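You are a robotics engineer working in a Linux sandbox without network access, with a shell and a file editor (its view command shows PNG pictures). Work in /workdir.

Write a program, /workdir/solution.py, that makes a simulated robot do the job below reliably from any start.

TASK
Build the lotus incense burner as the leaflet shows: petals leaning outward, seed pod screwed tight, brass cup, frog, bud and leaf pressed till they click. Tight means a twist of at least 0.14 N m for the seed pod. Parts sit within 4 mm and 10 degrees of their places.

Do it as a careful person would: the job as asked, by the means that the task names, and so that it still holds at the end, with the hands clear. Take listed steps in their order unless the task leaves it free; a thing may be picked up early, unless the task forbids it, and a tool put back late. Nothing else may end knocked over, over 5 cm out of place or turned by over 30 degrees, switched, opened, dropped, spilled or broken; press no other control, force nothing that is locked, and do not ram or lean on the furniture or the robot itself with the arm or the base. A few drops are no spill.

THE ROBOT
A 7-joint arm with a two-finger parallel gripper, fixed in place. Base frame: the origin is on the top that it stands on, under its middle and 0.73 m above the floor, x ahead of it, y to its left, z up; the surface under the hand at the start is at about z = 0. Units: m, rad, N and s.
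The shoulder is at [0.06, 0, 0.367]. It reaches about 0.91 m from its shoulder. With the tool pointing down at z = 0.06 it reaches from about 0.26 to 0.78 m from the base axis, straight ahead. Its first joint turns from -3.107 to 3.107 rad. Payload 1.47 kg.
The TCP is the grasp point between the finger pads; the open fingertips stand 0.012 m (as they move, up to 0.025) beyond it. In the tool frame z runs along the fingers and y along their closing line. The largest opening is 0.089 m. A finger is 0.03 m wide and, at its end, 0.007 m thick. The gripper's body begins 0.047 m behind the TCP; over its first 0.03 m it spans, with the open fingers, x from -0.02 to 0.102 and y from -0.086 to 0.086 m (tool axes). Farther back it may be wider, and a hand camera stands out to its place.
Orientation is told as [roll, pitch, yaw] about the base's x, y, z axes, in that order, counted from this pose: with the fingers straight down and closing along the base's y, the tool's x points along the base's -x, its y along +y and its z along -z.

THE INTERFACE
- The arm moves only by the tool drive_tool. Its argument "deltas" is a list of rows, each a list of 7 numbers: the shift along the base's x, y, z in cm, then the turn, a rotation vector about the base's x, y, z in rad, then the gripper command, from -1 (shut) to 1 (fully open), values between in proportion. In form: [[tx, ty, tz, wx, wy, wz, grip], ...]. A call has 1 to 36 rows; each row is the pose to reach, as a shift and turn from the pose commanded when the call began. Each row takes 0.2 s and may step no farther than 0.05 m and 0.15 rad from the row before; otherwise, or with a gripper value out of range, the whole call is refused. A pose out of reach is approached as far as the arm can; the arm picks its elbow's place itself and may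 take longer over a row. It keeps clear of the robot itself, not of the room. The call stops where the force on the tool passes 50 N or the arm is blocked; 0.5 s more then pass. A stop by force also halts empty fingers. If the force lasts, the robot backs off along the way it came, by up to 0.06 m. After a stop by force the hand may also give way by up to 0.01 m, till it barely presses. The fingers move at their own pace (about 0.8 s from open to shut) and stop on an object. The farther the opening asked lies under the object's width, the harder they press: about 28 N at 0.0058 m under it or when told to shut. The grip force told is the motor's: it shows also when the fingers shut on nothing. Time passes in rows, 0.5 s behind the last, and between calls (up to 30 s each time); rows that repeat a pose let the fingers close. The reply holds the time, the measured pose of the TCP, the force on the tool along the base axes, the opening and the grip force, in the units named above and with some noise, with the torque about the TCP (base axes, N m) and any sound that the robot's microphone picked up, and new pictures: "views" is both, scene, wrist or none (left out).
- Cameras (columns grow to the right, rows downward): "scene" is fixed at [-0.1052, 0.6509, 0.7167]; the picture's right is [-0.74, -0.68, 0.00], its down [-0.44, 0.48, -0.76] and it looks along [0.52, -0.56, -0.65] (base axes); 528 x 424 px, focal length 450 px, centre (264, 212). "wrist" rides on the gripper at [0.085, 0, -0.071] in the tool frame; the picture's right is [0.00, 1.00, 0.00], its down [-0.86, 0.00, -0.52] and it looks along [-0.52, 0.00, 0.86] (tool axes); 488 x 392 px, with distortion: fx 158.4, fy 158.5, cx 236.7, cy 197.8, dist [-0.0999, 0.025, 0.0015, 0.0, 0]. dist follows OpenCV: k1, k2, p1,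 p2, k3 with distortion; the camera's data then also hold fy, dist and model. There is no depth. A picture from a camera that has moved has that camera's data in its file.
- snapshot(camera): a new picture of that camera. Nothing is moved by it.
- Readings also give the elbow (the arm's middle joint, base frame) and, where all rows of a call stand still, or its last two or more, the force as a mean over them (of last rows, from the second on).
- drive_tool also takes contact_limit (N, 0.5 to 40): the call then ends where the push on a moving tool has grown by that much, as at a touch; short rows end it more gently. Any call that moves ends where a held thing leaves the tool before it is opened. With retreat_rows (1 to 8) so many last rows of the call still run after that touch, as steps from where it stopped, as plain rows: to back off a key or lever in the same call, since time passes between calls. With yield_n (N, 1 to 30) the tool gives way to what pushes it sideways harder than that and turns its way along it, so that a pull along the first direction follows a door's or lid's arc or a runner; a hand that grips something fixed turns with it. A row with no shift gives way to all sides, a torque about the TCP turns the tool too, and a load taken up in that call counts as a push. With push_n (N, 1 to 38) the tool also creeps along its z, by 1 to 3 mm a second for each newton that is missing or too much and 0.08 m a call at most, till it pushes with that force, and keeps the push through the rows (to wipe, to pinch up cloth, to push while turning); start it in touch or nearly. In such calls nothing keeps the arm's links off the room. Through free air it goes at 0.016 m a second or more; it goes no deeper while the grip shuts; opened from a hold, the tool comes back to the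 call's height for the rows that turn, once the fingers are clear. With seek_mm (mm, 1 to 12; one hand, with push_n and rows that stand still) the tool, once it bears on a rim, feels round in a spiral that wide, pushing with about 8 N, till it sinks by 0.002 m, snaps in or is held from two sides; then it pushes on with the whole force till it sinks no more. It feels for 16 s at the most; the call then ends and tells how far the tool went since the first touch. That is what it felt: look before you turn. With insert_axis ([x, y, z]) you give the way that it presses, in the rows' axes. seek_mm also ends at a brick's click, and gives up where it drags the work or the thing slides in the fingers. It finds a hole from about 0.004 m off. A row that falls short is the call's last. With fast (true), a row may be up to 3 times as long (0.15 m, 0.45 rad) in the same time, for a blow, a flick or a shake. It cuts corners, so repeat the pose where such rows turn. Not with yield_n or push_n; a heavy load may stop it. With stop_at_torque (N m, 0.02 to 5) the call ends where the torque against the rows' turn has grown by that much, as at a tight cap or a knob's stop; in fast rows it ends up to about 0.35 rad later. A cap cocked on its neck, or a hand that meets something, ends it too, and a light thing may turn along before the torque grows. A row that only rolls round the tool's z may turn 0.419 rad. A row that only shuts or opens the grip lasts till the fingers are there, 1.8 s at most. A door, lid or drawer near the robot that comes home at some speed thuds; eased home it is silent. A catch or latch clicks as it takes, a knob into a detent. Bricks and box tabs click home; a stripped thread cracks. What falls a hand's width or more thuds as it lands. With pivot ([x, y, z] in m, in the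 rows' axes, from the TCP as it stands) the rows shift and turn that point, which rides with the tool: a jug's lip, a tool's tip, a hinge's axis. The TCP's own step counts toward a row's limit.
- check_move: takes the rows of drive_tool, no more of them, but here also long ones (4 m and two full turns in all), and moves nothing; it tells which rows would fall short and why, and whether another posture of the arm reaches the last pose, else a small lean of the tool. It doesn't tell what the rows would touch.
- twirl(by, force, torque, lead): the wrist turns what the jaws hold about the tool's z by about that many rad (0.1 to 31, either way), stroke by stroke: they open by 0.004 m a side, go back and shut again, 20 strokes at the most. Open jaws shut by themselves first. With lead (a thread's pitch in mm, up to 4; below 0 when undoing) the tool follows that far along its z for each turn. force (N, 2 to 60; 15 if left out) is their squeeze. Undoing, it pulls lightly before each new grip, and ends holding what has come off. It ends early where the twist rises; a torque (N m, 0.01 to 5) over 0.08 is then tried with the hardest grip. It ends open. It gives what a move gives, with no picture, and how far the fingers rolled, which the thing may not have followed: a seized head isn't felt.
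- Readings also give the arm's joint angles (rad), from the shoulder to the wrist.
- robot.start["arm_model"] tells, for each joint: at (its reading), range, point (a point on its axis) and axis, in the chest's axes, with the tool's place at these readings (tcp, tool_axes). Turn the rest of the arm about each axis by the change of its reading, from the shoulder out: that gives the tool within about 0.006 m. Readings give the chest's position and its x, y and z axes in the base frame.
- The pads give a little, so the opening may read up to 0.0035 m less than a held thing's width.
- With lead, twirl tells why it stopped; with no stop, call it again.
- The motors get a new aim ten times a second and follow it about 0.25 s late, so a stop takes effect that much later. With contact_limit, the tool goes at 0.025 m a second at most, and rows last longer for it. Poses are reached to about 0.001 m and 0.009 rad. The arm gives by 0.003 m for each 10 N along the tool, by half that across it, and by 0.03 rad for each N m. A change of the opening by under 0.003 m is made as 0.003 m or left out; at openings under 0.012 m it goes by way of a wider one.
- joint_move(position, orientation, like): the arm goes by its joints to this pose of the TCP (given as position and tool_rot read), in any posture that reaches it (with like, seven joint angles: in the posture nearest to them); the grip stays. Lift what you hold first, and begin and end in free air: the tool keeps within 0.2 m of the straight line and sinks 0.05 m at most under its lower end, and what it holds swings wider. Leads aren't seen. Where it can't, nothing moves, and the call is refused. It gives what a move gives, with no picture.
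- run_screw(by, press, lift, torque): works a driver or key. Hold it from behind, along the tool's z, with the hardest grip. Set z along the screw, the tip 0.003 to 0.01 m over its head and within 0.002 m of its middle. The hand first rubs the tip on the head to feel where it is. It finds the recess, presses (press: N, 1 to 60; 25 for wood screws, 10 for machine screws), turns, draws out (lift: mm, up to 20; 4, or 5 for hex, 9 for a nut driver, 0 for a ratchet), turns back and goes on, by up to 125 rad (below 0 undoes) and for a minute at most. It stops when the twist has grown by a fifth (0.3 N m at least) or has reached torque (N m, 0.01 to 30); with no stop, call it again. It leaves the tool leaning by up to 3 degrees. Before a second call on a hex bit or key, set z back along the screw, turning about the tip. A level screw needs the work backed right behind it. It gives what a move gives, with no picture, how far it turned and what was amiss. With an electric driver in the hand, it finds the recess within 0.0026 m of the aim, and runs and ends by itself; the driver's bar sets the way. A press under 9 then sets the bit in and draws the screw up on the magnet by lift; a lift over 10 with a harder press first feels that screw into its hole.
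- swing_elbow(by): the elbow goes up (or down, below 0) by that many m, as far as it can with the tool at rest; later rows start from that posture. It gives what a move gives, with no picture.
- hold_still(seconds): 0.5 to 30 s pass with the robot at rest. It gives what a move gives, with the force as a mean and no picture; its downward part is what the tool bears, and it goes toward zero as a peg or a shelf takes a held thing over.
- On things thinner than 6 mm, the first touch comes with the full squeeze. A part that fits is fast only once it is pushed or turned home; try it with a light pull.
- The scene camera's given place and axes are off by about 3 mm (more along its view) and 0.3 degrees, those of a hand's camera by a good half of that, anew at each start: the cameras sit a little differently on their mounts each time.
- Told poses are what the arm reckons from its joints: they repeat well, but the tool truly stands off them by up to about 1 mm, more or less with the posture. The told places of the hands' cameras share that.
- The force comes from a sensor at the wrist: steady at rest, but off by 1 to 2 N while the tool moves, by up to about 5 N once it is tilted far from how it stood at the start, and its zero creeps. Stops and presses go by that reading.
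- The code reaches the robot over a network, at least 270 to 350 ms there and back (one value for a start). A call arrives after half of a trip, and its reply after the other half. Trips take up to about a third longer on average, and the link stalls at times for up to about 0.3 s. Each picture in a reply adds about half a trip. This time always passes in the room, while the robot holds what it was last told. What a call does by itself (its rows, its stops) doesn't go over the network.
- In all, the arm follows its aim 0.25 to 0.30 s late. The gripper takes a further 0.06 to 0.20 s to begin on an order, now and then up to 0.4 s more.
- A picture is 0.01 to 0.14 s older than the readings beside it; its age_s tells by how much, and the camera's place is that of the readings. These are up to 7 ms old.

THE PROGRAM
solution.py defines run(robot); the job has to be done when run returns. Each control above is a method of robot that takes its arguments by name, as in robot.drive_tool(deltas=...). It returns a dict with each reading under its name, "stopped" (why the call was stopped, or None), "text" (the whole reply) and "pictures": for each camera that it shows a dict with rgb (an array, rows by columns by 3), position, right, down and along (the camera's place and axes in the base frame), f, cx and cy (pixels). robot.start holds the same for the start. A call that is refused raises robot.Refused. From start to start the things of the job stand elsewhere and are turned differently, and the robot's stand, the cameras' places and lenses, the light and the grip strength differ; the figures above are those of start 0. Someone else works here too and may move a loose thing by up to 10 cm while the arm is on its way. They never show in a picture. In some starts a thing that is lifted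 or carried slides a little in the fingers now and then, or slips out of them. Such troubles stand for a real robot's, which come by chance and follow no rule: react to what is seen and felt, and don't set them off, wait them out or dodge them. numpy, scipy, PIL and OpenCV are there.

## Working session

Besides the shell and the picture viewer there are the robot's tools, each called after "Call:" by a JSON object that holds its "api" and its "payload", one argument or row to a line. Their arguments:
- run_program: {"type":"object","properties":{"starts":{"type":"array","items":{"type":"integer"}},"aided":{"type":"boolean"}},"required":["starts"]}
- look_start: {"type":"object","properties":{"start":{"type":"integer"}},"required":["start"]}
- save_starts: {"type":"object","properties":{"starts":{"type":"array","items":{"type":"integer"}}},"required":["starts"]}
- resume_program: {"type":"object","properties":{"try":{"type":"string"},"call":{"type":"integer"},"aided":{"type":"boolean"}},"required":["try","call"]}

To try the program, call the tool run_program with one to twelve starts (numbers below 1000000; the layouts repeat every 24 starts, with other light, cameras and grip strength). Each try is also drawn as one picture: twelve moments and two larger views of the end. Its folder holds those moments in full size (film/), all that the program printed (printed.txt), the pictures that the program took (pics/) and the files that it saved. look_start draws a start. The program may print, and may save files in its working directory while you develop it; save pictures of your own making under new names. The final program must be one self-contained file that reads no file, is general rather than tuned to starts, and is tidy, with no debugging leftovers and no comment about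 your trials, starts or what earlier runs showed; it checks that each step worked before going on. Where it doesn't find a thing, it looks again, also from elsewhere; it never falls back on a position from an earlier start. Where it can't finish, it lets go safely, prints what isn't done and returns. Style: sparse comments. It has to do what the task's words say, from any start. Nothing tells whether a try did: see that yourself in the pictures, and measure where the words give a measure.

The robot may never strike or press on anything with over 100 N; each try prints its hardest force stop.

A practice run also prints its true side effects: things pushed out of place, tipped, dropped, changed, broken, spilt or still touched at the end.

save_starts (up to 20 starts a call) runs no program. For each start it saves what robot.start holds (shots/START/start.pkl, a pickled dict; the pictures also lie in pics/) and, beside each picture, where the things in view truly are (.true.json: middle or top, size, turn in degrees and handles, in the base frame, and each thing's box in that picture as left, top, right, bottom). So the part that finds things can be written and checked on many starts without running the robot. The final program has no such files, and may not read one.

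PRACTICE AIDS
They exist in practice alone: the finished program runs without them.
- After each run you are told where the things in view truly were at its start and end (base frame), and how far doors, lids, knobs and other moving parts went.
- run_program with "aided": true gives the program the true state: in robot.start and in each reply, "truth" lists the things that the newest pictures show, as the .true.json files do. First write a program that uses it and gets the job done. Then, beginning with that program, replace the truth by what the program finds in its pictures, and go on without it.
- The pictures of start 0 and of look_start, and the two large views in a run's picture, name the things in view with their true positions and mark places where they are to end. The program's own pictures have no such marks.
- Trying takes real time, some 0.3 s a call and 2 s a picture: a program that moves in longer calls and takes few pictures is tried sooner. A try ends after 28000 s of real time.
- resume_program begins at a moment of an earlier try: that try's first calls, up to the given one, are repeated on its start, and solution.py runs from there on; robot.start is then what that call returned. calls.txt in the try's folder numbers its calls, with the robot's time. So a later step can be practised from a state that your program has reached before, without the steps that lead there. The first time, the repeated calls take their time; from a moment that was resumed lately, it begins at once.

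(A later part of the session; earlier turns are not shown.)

```bash
cd /workdir; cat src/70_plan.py
```

```text
# ---------------------------------------------------------------- choosing grips

TIPPING, DROP = 75 * DEG, 12 * MM


def lead_in(T):
    """The poses by way of which the hand comes to T: raised, then drawn back."""
    back = T @ shift(0, 0, -0.04)
    return shift(0.045 * UP) @ back, back


def squared_up(kind, T, across=None):
    """A round part's pose, spun so that its y lies level, or along that line."""
    if not kind.round or (across is None and abs(T[2, 2]) > 0.97):
        return T
    return T @ yawed(heading(T[:3, :3].T @ (np.cross(UP, T[:3, 2]) if across is None else across)) - np.pi / 2)


def levelled(kind, T):
    """A rolled petal's pose as level fingers meet it, with the hold as low as the lower edge."""
    (hold, width), across = kind.holds[0], T[:3, 1]
    turn = unit(np.cross(across, across * LEVEL)) * abs(np.arcsin(across[2]))
    return shift(-width / 2 * abs(across[2]) * UP) @ about(put(T, hold), turn) @ T


class Grips:
    """All ways to hold a kind of part: turns of the hand about the hold, each with a choice of spots on the pads."""

    def __init__(self, kind, hold, width):
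        self.kind, self.hold, self.width = kind, hold, width
        by_tab = hold[2] < 0
        spins = np.arange(0, 360, 20) * DEG if kind.spins else np.array([0.0])
        leans = (np.arange(0, 181, 7.5) if kind.spins else np.arange(-120, 121, 6) + 180 * by_tab) * DEG
        spin, self.lean, side = lattice(spins, leans, (0, np.pi)).T
        self.turns = shift(self.hold) @ yawed(spin) @ pitched(self.lean) @ yawed(side) @ frame(TOOL_DOWN, (0, 0, 0))
        self.spins = len(spins) if kind.round else 1
        across, depth = lattice((0, 8, -8) if kind.round else (0, 4, -4, 7, -7, 10, -10, 11, -11),
                                (2.5, 3.2, 4, 5, 6, 8, 11, 14) if kind.spins or by_tab else (4, 5, 6, 8, 11, 14)).T
        self.offsets = np.c_[across * MM, 0 * across, depth * MM - fingertip(self.width)]
        self.cost = 0.012 * np.maximum(9 - depth, 0) ** 2 + 0.003 * np.abs(across)
        self.cost += (0.15 if kind.spins else 0.05) * np.maximum(np.abs(across) - 6, 0)
        self.turn_cost = (1.0 if kind.spins else 0.3) * np.abs(self.lean - np.pi * by_tab)
        if not kind.spins and not by_tab:
            eye = unit(put(self.turns, [CAMERA[:3, 3] - (0, 0, 0.015)])[:, 0] - kind.hold)
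            self.turn_cost += np.exp(-(np.arccos(eye @ unit(kind.shape.meshes[0][-1, 0])) / (22 * DEG)) ** 2)
        self.landmarks = [hold, (hold + kind.shape.meshes[0][-1, 0]) / 2, hold * (0.5, 1, 0.5)]
        self.wide = min(self.width + 9 * MM, WIDEST)
        self.taking, self.leaving = HandField(self.width, self.wide), HandField(self.width, self.width + 3 * MM)
        points, opened = kind.shape.points, HandField(self.wide, self.wide)
        side = np.abs(points[:, 1]) if not kind.spins else norm(points[:, :2], axis=1)
        wider = points[side > width / 2 + 1.5 * MM]
        own = [np.minimum(opened.room(put(inv(T), points), self.offsets), self.taking.room(put(inv(T), wider), self.offsets))
               for T in self.turns[:2 * len(leans)]]
        self.fits = np.tile(np.array(own) > 2.5 * MM, (len(spins), 1))

    def only(self, in_tool):
        """The one grip in which a part is held."""
        one = copy(self)
        one.turns = yawed(np.arange(self.spins) * 20 * DEG) @ inv(squared_up(self.kind, in_tool, np.eye(3)[1]))
        one.lean = np.maximum(np.pi - tilt_of(one.turns) - 10 * DEG, 0)
        one.offsets, one.cost, one.turn_cost = np.zeros((1, 3)), np.zeros(1), np.zeros(self.spins)
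        one.fits = np.ones((self.spins, 1), bool)
        return one

    def within(self, lean):
        """Which turns lean no farther than that, and let the camera see the foot of a stem past its head."""
        count = len(self.turns) // self.spins
        good = np.abs(self.lean[:count]) <= lean + 1e-6
        if self.kind in (BUD, LEAF):
            head, width = self.kind.holds[0]
            eyes = put(self.turns[:count], [CAMERA[:3, 3] + self.offsets.mean(0)])[:, 0]
            good &= norm(eyes * LEVEL, axis=1) * head[2] > (width / 2 + 6 * MM) * eyes[:, 2]
        return good[:, None]

    def costs(self, T, space, near, field, allowed):
        """For the part at T the cost of each allowed grip, infinite where it can't be had, and the arm's postures."""
        poses, allowed = T @ self.turns, allowed & self.fits
        costs, postures = np.full(self.fits.shape, np.inf), np.zeros((len(poses), 7))
        i = np.flatnonzero(allowed.any(1) & (poses[:, 2, 2] < -0.2))
        if len(i):
            room, floor = space.hand_room(poses[i], self.offsets, field)
            free = allowed[i] & (room > 0.9 * MM) & (floor > -0.5 * MM)
            cost = 150 * np.maximum(6 * MM - room, 0) + 700 * np.maximum(2 * MM - room, 0)
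            costs[i] = np.where(free, cost + 100 * np.maximum(3 * MM - floor, 0), np.inf)
            i = i[free.any(1)]
        if len(i):
            poses = poses[i] @ pose(at=self.offsets[(costs[i] + self.cost).argmin(1)])
            postures[i], cost = space.approaches(poses, near)
            cost += self.turn_cost[i] / 2 + sum(0.6 * space.hides(point, poses) for point in put(T, self.landmarks))
            if field is self.leaving:
                cost += 50 * np.maximum(0.57 - unit(put(poses, [CAMERA[:3, 3]])[:, 0] - T[:3, 3])[:, 2], 0) ** 2
            costs[i] += cost[:, None]
        return costs, postures


class Options:
    """The grips that can be had on a part at one pose; a round part's spin is left free."""

    def __init__(self, grips, T, space, near, field, allowed=True):
        self.grips, self.T = grips, squared_up(grips.kind, T)
        allowed = np.broadcast_to(allowed, (len(grips.turns) // grips.spins, len(grips.offsets)))
        costs, self.postures = grips.costs(self.T, space, near, field, np.tile(allowed, (grips.spins, 1)))
        costs = costs.reshape(-1, *allowed.shape)
        self.costs, self.turn = costs.min(0), costs.argmin(0) * len(allowed) + np.arange(len(allowed))[:, None]
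        self.open = np.isfinite(self.costs)

    def reach(self, grip):
        """The tool's pose in that grip, and the arm's posture on the way there."""
        turn = self.turn[grip]
        return self.T @ self.grips.turns[turn] @ shift(self.grips.offsets[grip[1]]), self.postures[turn]


class Plan:
    """A grip that takes a part to a site, from where it is or else from the hand."""

    def __init__(self, take, leave, site, extra):
        costs = leave.costs + leave.grips.cost + (take.costs if take else 0)
        grip = np.unravel_index(costs.argmin(), costs.shape)
        self.cost, self.site, self.grips = costs.min() + extra, site, leave.grips
        self.take, self.leave = take and take.reach(grip), leave.reach(grip)


def cheapest(plans):
    return min(plans, key=lambda plan: plan.cost)


class Planner:
    """Finds the next move of a part toward the dish: straight there, into a rack for a new grip, or to a free spot."""

    def __init__(self, clutter, step, part, near):
        self.world, self.space, self.step, self.part, self.near = clutter.world, clutter.space(part), step, part, near
        self.kind, self.grips = part.kind, step.grips[0]
        self.ends = self.endings(self.grips)
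        self.stands = self.tab_grips = None

    def taking(self, grips, T, allowed=True):
        return Options(grips, T, self.space, self.near, grips.taking, allowed)

    def leaving(self, grips, T, allowed=True):
        return Options(grips, T, self.space, self.near, grips.leaving, allowed)

    def endings(self, grips):
        """The grips that can be had at each empty seat; there are none where another part has fallen on it."""
        points = thinned(self.kind.shape.points, 4 * MM)
        others = [put(part.T, points) for part in self.world.loose(self.kind) if part is not self.part]
        others = cKDTree(np.vstack([-UP, *others]))
        return [self.leaving(grips, site.T, grips.within(self.step.lean) & (others.query(put(site.T, points))[0].min() > 5 * MM))
                for site in self.step.sites]

    def direct(self, take, ends):
        """The best move into the dish, where the hardest seats come first."""
        return cheapest(Plan(take, end, site, -1.3 * min(best.costs.min(), 5))
                        for end, best, site in zip(ends, self.ends, self.step.sites))

    def is_free(self, T):
        points = put(T, thinned(self.kind.shape.points, 5 * MM))
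        points = points[points[:, 2] > self.world.ground(points) + 8 * MM]
        return self.space.others.query(points)[0].min() > 7 * MM

    def holders(self):
        """The free slots or holes of the racks that take the part, each with the cost of going on from there."""
        if self.stands is None:
            others = [put(T, shape.points) for shape, T in self.world.covers(self.part)]
            ending, self.stands = np.any([end.open for end in self.ends], 0), []
            for site in self.world.slots(self.kind):
                if self.is_free(site.T) and all(norm((p - site.T[:3, 3]) * LEVEL, axis=1).min() > 0.011 for p in others):
                    onward = self.direct(self.taking(self.grips, site.T, ending), self.ends).cost
                    if np.isfinite(onward):
                        stand = self.leaving(self.grips, site.T, self.grips.within(np.pi))
                        self.stands.append((site, stand, onward + (7 if self.kind.spins else 1.5)))
        return self.stands

    def short_way(self, take):
        """The best move to the dish or a rack."""
        return cheapest([self.direct(take, self.ends)]
                        + [Plan(take, stand, site, onward) for site, stand, onward in self.holders()])

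    def room(self, places, above):
        """The level distance of the places from all that rises over that height."""
        things = np.vstack([self.space.rough, self.space.fine])
        return cKDTree(things[(things[:, 2] > above) & (things[:, 2] < 0.12)] * LEVEL).query(places * LEVEL)[0]

    def spots(self, count):
        """Roomy flat places between the things of the job."""
        world, size = self.world, self.kind.shape.size
        side = np.arange(-0.5, 0.5, 0.015)
        places = lattice(side, side, [0]) + world.dish.T[:3, 3] * LEVEL
        places = places[(world.outside(places) < -0.02) & (norm(places - world.dish.T[:3, 3], axis=1) > 0.14)]
        places[:, 2] = world.ground(places)
        ring = places[:, None] + polar(np.arange(12) * np.pi / 6, size + 0.012)
        places = places[(world.ground(ring) == places[:, 2:]).all(1) & world.in_reach(places)]
        room = np.where(places[:, 2] > 0, self.room(places, RACK_TOP + MM), self.room(places, 2 * MM))
        merit = np.minimum(room, 0.1) - 0.3 * np.abs(norm(places - world.chain.foot, axis=1) - 0.42)
        chosen = []
        for i in np.argsort(-merit):
            if room[i] > size + 0.01 and all(norm(places[i] - other) > 0.07 for other in chosen):
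                chosen.append(places[i])
        return chosen[:count]

    def turnings(self, spot):
        """The grips on a petal's tab in which it can be stood on its tip, leaning so that it falls onto its back."""
        if self.tab_grips is None:
            poses = shift(spot) @ yawed(np.arange(0, 360, 40) * DEG) @ self.kind.resting(self.kind.lies[0] + TIPPING, DROP)
            self.tab_grips = np.any([self.leaving(self.step.grips[1], T).costs < 6 for T in poses], 0)
        return self.tab_grips

    def onward(self, at, tilt):
        """The cost of going on from a pose of rest."""
        T = at @ self.kind.resting(tilt)
        takes = [self.taking(grips, T) for grips in self.step.grips]
        longer = min(take.costs.min() for take in takes) + 12 + 4 * abs(tilt)
        if tilt < 0 and not self.kind.spins:
            longer = 17 + np.where(self.turnings(at[:3, 3]), takes[1].costs, 15).min()
        return min(self.short_way(takes[0]).cost, longer)

    def restings(self, grips, take):
        """Plans that set the part down elsewhere; a petal may also be left to tip over onto its back."""
        kind, found = self.kind, []
        ways = [[(tilt, tilt, 1.5 * MM)] for tilt in kind.lies]
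        if not kind.spins:
            ways[0] += [(tilt * DEG, kind.lies[0], 1.5 * MM) for tilt in (40, 95, 20, 110, 8)]
            ways[0] += [(kind.lies[0] + TIPPING, kind.lies[0], DROP)]
        for spot in self.spots(4) if take is None or take.open.any() else []:
            for way in ways:
                for turn in np.arange(0, 1 if kind.round and abs(np.sin(way[0][0])) < 0.1 else 360, 40) * DEG:
                    at = shift(spot) @ yawed(turn)
                    for left, rest, height in way:
                        site = Site(None, at @ kind.resting(left, height), 0)
                        plan = Plan(take, self.leaving(grips, site.T, take.open if take else True), site, left != rest)
                        if np.isfinite(plan.cost):
                            plan.cost += 2 + self.onward(at, rest)
                            found.append(plan)
                            break
            if any(plan.cost < 9 for plan in found):
                break
        return found

    def plan(self):
        """The best next move for the part from where it is."""
        T = self.part.T
        takes = [self.taking(self.grips, T)]
        if not self.kind.spins and 0.1 < abs(T[2, 1]) < 0.4:
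            takes.append(self.taking(self.grips, levelled(self.kind, T)))
        best = self.direct(takes[0], self.ends)
        for take, enough in zip(takes, (2, 7)):
            if best.cost > enough and take.open.any():
                best = cheapest([best, self.short_way(take)])
        for take in takes + [self.taking(grips, T) for grips in self.step.grips[1:] if best.cost > 7]:
            if best.cost > 7:
                best = cheapest([best, *self.restings(take.grips, take)])
        return best if np.isfinite(best.cost) else None

    def replan(self, grips, in_tool, is_hopeless):
        """The best next move for the part as it is held; from a hopeless grip it is only set down."""
        grips = grips.only(in_tool)
        if is_hopeless:
            return min(self.restings(grips, None), key=lambda plan: plan.cost, default=None)
        best = self.direct(None, self.endings(grips))
        if best.cost > 1:
            best = cheapest([best] + [Plan(None, self.leaving(grips, site.T, grips.within(np.pi)), site, onward)
                                      for site, _, onward in self.holders()])
        if best.cost > 7:
            best = cheapest([best, *self.restings(grips, None)])
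        return best if np.isfinite(best.cost) else None

    def drag(self):
        """How the shut fingers can draw a hemmed-in part into the open: tool pose, posture and shift."""
        world, heart, foot = self.world, self.part.heart, self.world.chain.foot
        points = put(self.part.T, thinned(self.kind.shape.points, 4 * MM))
        floor = world.ground(points).min()
        touch = heart * LEVEL + points[norm((points - heart) * LEVEL, axis=1) < 0.012, 2].max() * UP
        shifts = polar(np.arange(0, 360, 7.5)[:, None] * DEG, np.arange(0, 0.121, 0.006))
        room = self.room(points + shifts[..., None, :], floor + 6 * MM).min(-1)
        merit = np.minimum(room, 0.03) + 0.3 * np.minimum(self.room(heart + shifts, 0.05), 0.08)
        merit -= 0.1 * norm(shifts, axis=-1) + 0.05 * np.abs(norm(heart + shifts - foot, axis=-1) - 0.42)
        barred = (room < np.minimum(room[:, :1] - 2 * MM, 3 * MM)) | (world.outside(heart + shifts, True) > 0.02)
        merit[np.logical_or.accumulate(barred, axis=1)] = -1
        shifts, merit, pulls = shifts[:, 3:].reshape(-1, 3), merit[:, 3:].ravel(), []
        for pull in shifts[np.argsort(-merit)[:(merit > -1).sum()]]:
            if len(pulls) < 16 and all(norm(pull - other) > 0.018 for other in pulls):
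                pulls.append(pull)
        grips = self.step.grips[-1 if tilt_of(self.part.T) > 100 * DEG else 0]
        pulls.sort(key=lambda pull: np.clip(self.taking(grips, shift(pull) @ self.part.T).costs.min(), 2, 9) // 2)
        return self.reach_down(touch, 0, 50, pulls, 0.013)

    def elbow_room(self):
        """A short shift of the dish that takes its peg away from the robot's column, as far as there is room."""
        world = self.world
        centre, peg = world.dish.T[:3, 3], put(world.dish.T, np.multiply((*PEG, 0), MM)) * LEVEL - world.chain.foot
        shifts = polar(heading(peg) + np.arange(-45, 46, 15)[:, None] * DEG, np.arange(0, 0.037, 0.004)).reshape(-1, 3)
        things = np.vstack([self.space.rough, self.space.fine]) * LEVEL
        things = cKDTree(things[norm(things - centre * LEVEL, axis=1) > 0.122])
        room = things.query((centre + shifts) * LEVEL)[0]
        merit = np.minimum(norm(peg + shifts, axis=1), 0.195) - 0.3 * norm(shifts, axis=1)
        return shifts[np.where(room >= min(room[0], 0.13), merit, -1).argmax()]

    def reach_down(self, point, opening, lean, onwards, edge=0.0):
        """The handiest tool pose with the fingertips, or their lower edge, at the point, and its posture.

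        With them comes the first of the onward shifts for which the hand has room.
        """
        turns = yawed(np.arange(0, 360, 15) * DEG)[:, None] @ pitched(np.arange(-lean, lean + 1, 10) * DEG)
        turns, field = turns.reshape(-1, 4, 4), HandField(opening, opening)
        poses = shift(point) @ turns @ frame(TOOL_DOWN, (0, 0, 0))
        poses = poses @ pose(at=np.outer(np.sign(poses[:, 2, 0].round(3)), (edge, 0, 0)) - fingertip(opening) * UP)
        postures, costs = self.space.approaches(poses, self.near)
        costs += 8 * tilt_of(turns)
        for onward in onwards:
            i, room = np.flatnonzero(np.isfinite(costs)), np.full(len(poses), np.inf)
            for share in (0, 1, 0.5, 0.25, 0.75)[:3 if norm(onward) < 0.04 else 5]:
                if len(i):
                    rooms = self.space.hand_room(shift(share * onward) @ poses[i], np.zeros((1, 3)), field)
                    room[i] = np.minimum(room[i], np.minimum(rooms[0], rooms[1] + 2 * MM)[:, 0])
                    i = i[room[i] > 2 * MM]
                    if share == 0:
                        costs[np.setdiff1d(np.arange(len(costs)), i)] = np.inf
            if len(i):
                best = i[np.argmin(costs[i] + 200 * np.maximum(0.01 - room[i], 0))]
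                return poses[best], postures[best], onward
        return None
```

```bash
cd /workdir; cat src/80_skills.py
```

```text
# ---------------------------------------------------------------- handling

class Held:
    """A part in the fingers, with its pose as the camera and as the tool have it, and as it was first seen."""

    def __init__(self, part, grips, in_camera, in_tool):
        self.part, self.grips, self.in_camera, self.in_tool = part, grips, in_camera, in_tool
        self.first = self.visible = self.planned = None
        self.failures, self.support = 0, 1.0


class Misfit:
    """Guesses at the error (x, y, z, yaw) in a held part's measured pose against a site, weighed by where it stalls."""

    def __init__(self, kind, site, eye, random):
        count, self.depth, self.random = 3000, site.depth, random
        ray = np.r_[unit(-put(inv(site.T), eye)), 0]
        self.errors = random.standard_t(5, (count, 4)) * (0.45 * MM, 0.45 * MM, 0.5 * MM, 0.035 * (not kind.spins))
        self.errors += random.standard_t(5, (count, 1)) * ray * (1.6 if kind in (BUD, LEAF, FROG) else 0.9) * MM
        self.weights, self.corner = np.ones(count), np.array([kind.holds[-1][1] / 2, 3 * MM])
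        self.play = MM if kind in (BUD, LEAF) else 0

    def overlap(self, place):
        off = np.abs(place - self.errors)
        return (off[..., :2] + off[..., 3:] * self.corner).max(-1) - self.play

    def likeliest(self):
        """Where to aim the part, as a shift and turn from its seat."""
        places = self.errors[self.random.choice(len(self.errors), 100, p=self.weights / self.weights.sum())]
        places = np.vstack([np.zeros(4), places])
        chances = np.exp(-(np.maximum(self.overlap(places[:, None]), 0) / MM) ** 2) @ self.weights
        x, y, _, yaw = places[chances.argmax()]
        return shift(x, y, 0) @ yawed(yaw)

    def stalled(self, off, foot):
        """Takes in a stall at that measured pose; a chamfer lets a near miss sink in a little."""
        overlap = self.overlap(np.r_[put(off, foot)[:2], 0, rotvec(off)[2] * self.errors[:, 3].any()])
        sunk = self.depth - off[2, 3] + self.errors[:, 2] - np.interp(overlap, (0.6 * MM, 1.6 * MM), (3 * MM, 0))
        self.weights *= (np.exp(-(sunk / (1.1 * MM)) ** 2) + 0.1) * np.interp(overlap, (0.4 * MM, 1.1 * MM), (0.15, 1))


class Worker:
    def __init__(self, robot):
        self.robot, self.hand = robot, Hand(robot)
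        self.scout = Scout(self.hand)
        self.world, self.held, self.tool, self.disturbed = self.scout.world, None, None, None

    def confirm(self, part, hold, views, in_sight=True):
        """Checks in the last of the views that the part is still there; tells how far its hold has shifted."""
        before = part.T
        doubt = spread(before, 1.5 * MM, 1 * MM, *((0.01, 0.004) if part.is_slotted else (0.04, 0.06)))
        seen = self.world.refine(part.kind, before, doubt, views[-1:], (4, 3, 2), part)
        if seen.merit > 0.35 or seen.support > 0.45:
            part.T = self.world.refine(part.kind, before, doubt, views, (3, 2, 1.5), part).T
        elif in_sight:
            raise Setback(f'the {part.kind.name} has moved')
        return shift(put(part.T, hold) - put(before, hold))

    def go(self, goal, speed, limit=5.0, **options):
        """A move on which nothing is to be touched."""
        reply = self.hand.move(goal, speed, contact_limit=limit, **options)
        self.check_grip()
        if gap(self.hand.at, goal)[0] > 3 * MM:
            raise Setback('the hand met something' if reply['stopped'] else 'the arm fell short')
        return reply

    def has_slipped(self):
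        return self.held and self.hand.width < max(self.hand.opening + 1.5 * MM, 3.5 * MM)

    def is_loosely_held(self):
        return self.hand.width < self.held.grips.width - 5 * MM

    def check_grip(self):
        if self.has_slipped():
            raise Setback(f'the {self.held.part.kind.name} slipped out')

    def approach(self, part, hold, views, T, posture, opening):
        """Takes the hand to just before T, watching the part on the way; returns T as the part then lies."""
        hand, scout = self.hand, self.scout
        (raised, back), self.disturbed = lead_in(T), part
        hand.travel(raised, posture, scout.clutter.space())
        if not hand.can_move(back, T):
            raise Setback('the grip is out of reach')
        hand.grip(opening)
        views.append(scout.picture())
        T = self.confirm(part, hold, views) @ T
        views.append(scout.picture(self.go(lead_in(T)[1], 0.025, views='wrist')))
        return self.confirm(part, hold, views) @ T

    def pick(self, part, plan, views):
        hand, scout, grips = self.hand, self.scout, plan.grips
        self.come_down(self.approach(part, grips.hold, views, *plan.take, grips.wide), grips)
        views.append(scout.picture())
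        self.confirm(part, grips.hold, views, False)
        held, free = Held(part, grips, inv(views[-1].T) @ part.T, inv(hand.at) @ part.T), hand.force[2]
        hand.grip(max(grips.width - 12 * MM, 0))
        if abs(hand.width - grips.width + 0.7 * MM) > 3 * MM:
            width = hand.width
            self.let_go(grips.wide - width)
            raise Setback(f'the fingers closed to {width / MM:.0f} mm, not on the {part.kind.name}')
        self.held, hand.load = held, put(held.in_tool, thinned(part.kind.shape.hull, 12 * MM))
        self.draw_out(part, free)
        part.left_at = self.disturbed = None
        self.see_held(scout.picture(hand.move(shift(0.04 * UP) @ hand.aim, 0.05, views='wrist')))

    def draw_out(self, part, free):
        """Lifts the part, a stem set upright first; if it binds and takes the rack along, it is put back and rocked."""
        hand, kind = self.hand, part.kind
        start, axis = hand.aim, part.T[:3, 2] if part.is_slotted else UP
        foot = put(part.T, kind.stem * (0.5 if kind.spins else -0.5) * UP)
        if kind in (BUD, LEAF) and tilt_of(part.T) < 0.25:
            start = about(foot, np.cross(part.T[:3, 2], UP)) @ start
        for attempt in range(6):
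            rocked = about(foot, polar(2.4 * attempt, min(attempt, 1) * (0.05 if kind.spins else 0.02))) @ start
            if max(gap(hand.aim, rocked)) > 0.002:
                hand.move(rocked, 0.01, contact_limit=8)
            self.go(shift(0.022 * axis) @ hand.aim, 0.025, 15)
            if hand.force[2] > free - 1.5:
                return
            hand.move(rocked, 0.02, contact_limit=10)
        self.let_go(8 * MM)
        raise Setback(f'the {kind.name} sticks')

    def come_down(self, T, grips):
        """Goes to the grip; fingertips that have to get near the ground feel for it first."""
        hand = self.hand
        corners = put(T, grips.taking.corners)
        floor = (corners[:, 2] - self.world.ground(corners)).min()
        self.go(shift(max(3.5 * MM - floor, 0) * UP) @ T, 0.02, 3)
        if floor < 2.5 * MM:
            stopped = hand.move(shift(-(floor + 4 * MM) * UP) @ T, 0.004, contact_limit=2)['stopped']
            growth = (fingertip(grips.width) - fingertip(hand.width)) * -T[2, 2]
            hand.move(shift((max(floor, 0.2 * MM) + growth) * UP) @ hand.at if stopped else T)

    def bear_down(self, free, force):
        """The shift that brings the downward push, which was none at that reading, nearer to the force."""
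        borne = self.hand.reply.get('mean force', self.hand.force)[2] - free
        return shift(np.clip((borne - force) / 14, -0.5, 0.4) * MM * UP)

    def drag(self, part, views, T, posture, pull):
        """Draws a lying part along the top under the shut fingertips."""
        hand = self.hand
        T = self.approach(part, part.kind.heart, views, T, posture, 0)
        self.go(shift(6 * MM * UP) @ T, 0.02, 3)
        free, count = hand.force[2], int(norm(pull) / 0.012) + 1
        if hand.move(shift(-0.012 * UP) @ T, 0.005, contact_limit=3)['stopped']:
            for _ in range(count + 12):
                rest = (T[:3, 3] + pull - hand.aim[:3, 3]) * LEVEL
                if norm(rest) > 3 * MM:
                    step = rest * min(0.012 / norm(rest), 1) * (hand.force[2] - free > 1.5)
                    hand.move(shift(step) @ self.bear_down(free, 7) @ hand.aim, 0.02, contact_limit=18)
            part.T = shift((hand.at - T)[:3, 3] * LEVEL) @ part.T
        hand.move(shift(0.015 * UP) @ hand.aim, 0.02)
        hand.move(lead_in(hand.aim)[0], 0.05)

    def see_held(self, view):
        """Measures the held part, which may have slid or swung between the pads."""
        self.check_grip()
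        held, part, hand = self.held, self.held.part, self.hand
        T, axes, fresh = view.T @ held.in_camera, hand.at[:3, :3], held.first is None
        hold = put(T, held.grips.hold)

        def measure(guess, slide, turn, reaches):
            own = np.kron(np.eye(2), guess[:3, :3].T @ axes)
            own[:3] += np.cross(held.grips.hold, np.eye(3)).T @ own[3:]
            doubt = own @ np.diag(np.square(np.r_[np.multiply(slide, MM), turn])) @ own.T
            return self.world.refine(part.kind, guess, doubt, [view], reaches, part)

        def worth(other):
            change = 12 * norm(put(other.T, held.grips.hold) - hold) + 0.2 * gap(other.T, T)[1] * (not part.kind.round)
            change += 0.3 * norm(other.T[:3, 2] - T[:3, 2]) * part.kind.round
            return other.support * min(other.visible / seen.visible, 1) - change

        if not fresh:
            seen = measure(T, (0.3, 0.2, 0.4), (0.008, 0.025, 0.008), (3, 2, 1.5))
        elif part.kind.spins:
            seen = measure(T, (0.4, 1.5, 0.4), (0.04, 0.025, 0.04), (5, 3, 2, 1.5))
        else:
            skew = 0.015 if abs(T[2, 1]) < 0.1 else 0.05
            seen = measure(T, (1, 1.5, 1), (skew, 0.06, skew), (5, 3, 2, 1.5))
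        clear = seen.visible > (8 if fresh else 0.4 * held.visible)
        if clear and seen.support < 0.7:
            slides = np.vstack([np.outer((0, -7, -3.5, 3.5), UP), lattice((-4, 4), [0], (-3, 4)) @ axes.T]) * MM
            guesses = [shift(slide) @ about(hold, swing * axes[:, 1]) @ T for slide in slides for swing in (0, -0.3, 0.3)]
            tries = [measure(guess, (1.5, 1.5 if fresh else 0.4, 1.5), (0.05 if fresh else 0.02, 0.12, 0.05 if fresh else 0.02), (5, 4, 3, 2))
                     for guess in guesses]
            if not fresh:
                tries.append(measure(view.T @ held.first, (0.3, 0.2, 0.4), (0.008, 0.025, 0.008), (3, 2, 1.5)))
            elif not part.kind.spins:
                square = np.cross(T[:3, 1], axes[:, 1]) * (T[:3, 1] @ axes[:, 1])
                tries += [measure(shift(drop * UP) @ about(hold, square) @ T, (2, 1.5, 2), (0.08, 0.1, 0.08), (5, 4, 3, 2))
                          for drop in (-3 * MM, 0, 3 * MM)]
            best = max(tries, key=worth)
            if worth(best) > worth(seen) + 0.13 and best.support > 0.55:
                seen = best
        trusted, held.support = clear and seen.support > 0.45, seen.support
        part.T = seen.T if trusted else T
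        held.in_tool = inv(hand.at) @ part.T
        hand.load = put(held.in_tool, thinned(part.kind.shape.hull, 12 * MM))
        if trusted and (fresh or drift(part.kind.shape, T, part.T, view) > 0.7):
            held.in_camera = inv(view.T) @ part.T
            held.first, held.visible = (held.in_camera, seen.visible) if fresh else (held.first, held.visible)

    def observe(self, site, reply=None, wide=False):
        """Measures held part and fixture in one picture; returns the part's pose against its seat."""
        held, view = self.held, self.scout.picture(reply)
        self.see_held(view)
        if site.fixture and self.scout.see_fixture(site.fixture, [view], wide) < 0.35 and wide:
            self.scout.find_again(site.fixture)
            raise Setback('the dish or rack is not where it was')
        off = norm(put(held.in_tool, [(0, 0, 0), held.grips.hold]) - held.planned, axis=1)
        if site.fixture and ((off > (9 * MM + 0.1 * norm(held.grips.hold), 5 * MM)).any() or self.is_loosely_held()):
            raise Setback(f'the {held.part.kind.name} slid in the fingers')
        return inv(site.T) @ held.part.T

    def steer(self, goal):
        """The tool pose that takes the held part to the goal; a round part keeps its spin."""
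        part = self.held.part
        if part.kind.round:
            goal = goal @ yawed(rotvec(inv(goal) @ part.T)[2])
        return goal @ inv(part.T) @ self.hand.aim

    def bring(self, site, tool, posture):
        """Carries the held part to just over the site."""
        hand, held = self.hand, self.held
        held.planned = put(inv(tool) @ site.T, [(0, 0, 0), held.grips.hold])
        hand.travel(shift(0.08 * UP) @ tool, posture, self.scout.clutter.space(held.part))
        self.observe(site, wide=True)
        if not hand.can_move(self.steer(site.T)):
            raise Setback('the place is out of reach')
        for height, speed in ((0.022, 0.025), (0.004, 0.02))[:2 if site.fixture else 1]:
            self.observe(site, self.go(self.steer(shift((site.depth + height) * UP) @ site.T), speed, views='wrist'))

    def push(self, site, far, force, stir=False):
        """Pushes the held part toward its seat up to that force, perhaps stirring it; returns its pose there."""
        hand = self.hand
        goal = shift(-(far + 0.45 * MM * force) * site.T[:3, 2]) @ hand.aim
        path = hand.line(goal, 0.002 if stir else 0.005)
        if stir:
            path = [shift(polar(1.2 * k, 0.7 * MM)) @ about(site.T[:3, 3], 0.025 * np.sin(0.75 * k) * UP) @ T
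                    for k, T in enumerate(path)]
        return self.observe(site, hand.drive(path + [goal], contact_limit=force, views='wrist'))

    def insert(self, site, is_in):
        """Lowers the held part into the opening, learning from each stall where that may be."""
        hand, kind, axis = self.hand, self.held.part.kind, site.T[:3, 2]
        misfit = Misfit(kind, site, put(hand.at, CAMERA[:3, 3]), self.world.random)
        foot, pushes = (0 * UP, ((5, 0.3 * MM), (9, 1.5 * MM))) if kind.spins else (-TAB * UP, ((5, 0.3 * MM),))

        def is_centred():
            return norm(put(off, foot)[:2]) < 3.5 * MM

        top = site.depth
        for attempt in range(12):
            if attempt > 3 and self.held.support < 0.6 and not kind.spins:
                break
            hand.move(self.steer(site.T @ shift((site.depth + 2.5 * MM) * UP) @ misfit.likeliest()), 0.02)
            off = self.push(site, site.depth + 3 * MM, 3)
            misfit.stalled(off, foot)
            top = np.clip(off[2, 3], top, site.depth + 1.5 * MM)
            for force, entered in pushes:
                while 1.5 * MM < off[2, 3] < top - entered and is_centred():
                    height = off[2, 3]
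                    off = self.push(site, min(height + 1 * MM, 0.05 / force), force, force > 5)
                    if off[2, 3] > height - 0.7 * MM:
                        break
                if is_centred() and is_in(off, force == pushes[-1][0]):
                    return
            lift = shift(max(site.depth + 3 * MM - off[2, 3], 2 * MM) * axis)
            self.observe(site, hand.move(lift @ hand.aim, 0.02, contact_limit=12, views='wrist'))
        self.held.failures += 2 if self.held.support < 0.6 else 1
        raise Setback(f'the {kind.name} does not go in')

    def reach_down(self, planner, views, point, opening, lean):
        """Takes the fingertips to just before a point of the planner's part; returns the tool pose there."""
        reach = planner.reach_down(put(planner.part.T, point), opening, lean, [-8 * MM * UP])
        if reach is None:
            raise Setback(f'no way down to the {planner.kind.name}')
        self.tool = reach[0]
        return self.approach(planner.part, point, views, *reach[:2], opening)

    def screw(self, planner, views):
        """Turns the pod tight on its stud, and by it sets the dish out a little if it stands too near to work on."""
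        hand = self.hand
        T = self.reach_down(planner, views, 24 * MM * UP, planner.grips.wide, 0)
        self.go(shift((self.world.dish.T - T)[:3, 3] * LEVEL) @ T, 0.02, 3)
        try:
            for _ in range(5):
                reply = hand.call(self.robot.twirl, by=9, force=20, torque=TWIST, lead=2)
                hand.aim, hand.opening = hand.at, hand.width
                if 'torque asked for' in reply['text']:
                    break
            tight, room = self.is_tight(planner.grips.width), planner.elbow_room()
            if tight and norm(room) > 6 * MM:
                start = hand.at
                hand.move(shift(5 * MM * UP) @ hand.aim, 0.01)
                hand.move(shift(room) @ hand.aim, 0.02, contact_limit=12)
                hand.move(shift(-7 * MM * UP) @ hand.aim, 0.004, contact_limit=5)
                self.world.dish.T = shift((hand.at - start)[:3, 3] * LEVEL) @ self.world.dish.T
        finally:
            self.let_go(9 * MM)
        self.scout.find_again(self.world.dish)
        if not tight:
            raise Setback('the seed pod does not come tight')

    def is_tight(self, width):
        """Turns the pod on in small steps till the twist is plain, bearing down so that the dish stays put."""
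        hand, twists = self.hand, [0.0]
        free = hand.force[2]
        hand.grip(width - 12 * MM)
        for _ in range(24):
            twists.append(hand.drive([self.bear_down(free, 9) @ hand.aim @ yawed(0.012)] * 4)['torque'][2])
            if min(twists[-2:]) > 1.2 * TWIST:
                return True
        return False

    def press(self, planner, views):
        """Presses a part with the shut fingertips till it clicks."""
        hand, part = self.hand, planner.part
        points = part.kind.shape.points
        top = points[norm(points * LEVEL, axis=1) < 0.01, 2].max() * UP
        T = self.reach_down(planner, views, top, 0, 30 * (part.kind is not CUP))
        self.go(shift((5 * MM + 0.015 * np.sin(np.pi - tilt_of(T))) * UP) @ T, 0.02, 3)
        hand.move(shift(-0.01 * UP) @ T, 0.005, contact_limit=3)
        leaning = part.T[:3, :3] @ top * LEVEL
        if norm(leaning) > 3 * MM:
            hand.move(shift(-leaning - 1 * MM * UP) @ hand.aim, 0.008, contact_limit=10)
        for force in (14, 26, 40):
            if hand.clicks == planner.step.clicks:
                hand.move(shift(-(8 + 0.4 * force) * MM * UP) @ hand.aim, 0.005, contact_limit=force)
        hand.move(shift(0.015 * UP) @ hand.aim, 0.02)
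        hand.move(lead_in(hand.aim)[0], 0.05)
        if hand.clicks == planner.step.clicks:
            raise Setback(f'the {part.kind.name} does not click')

    def let_go(self, spare):
        """Opens the fingers and draws back; returns the view from there."""
        hand = self.hand
        self.held, hand.load = None, np.zeros((0, 3))
        hand.grip(min(max(hand.opening, hand.width + spare), WIDEST))
        hand.move(hand.aim @ shift(0, 0, -0.03), 0.025)
        return self.scout.picture(hand.move(shift(0.04 * UP) @ hand.aim @ shift(0, 0, -0.02), views='wrist'))

    def lay_down(self, goal):
        hand, held = self.hand, self.held
        hand.move(shift(6 * MM * UP) @ goal, 0.02, contact_limit=3)
        hand.move(shift(-4 * MM * UP) @ goal, 0.005, contact_limit=2.5)
        held.part.T, self.disturbed = hand.at @ held.in_tool, held.part
        self.let_go(8 * MM)
```

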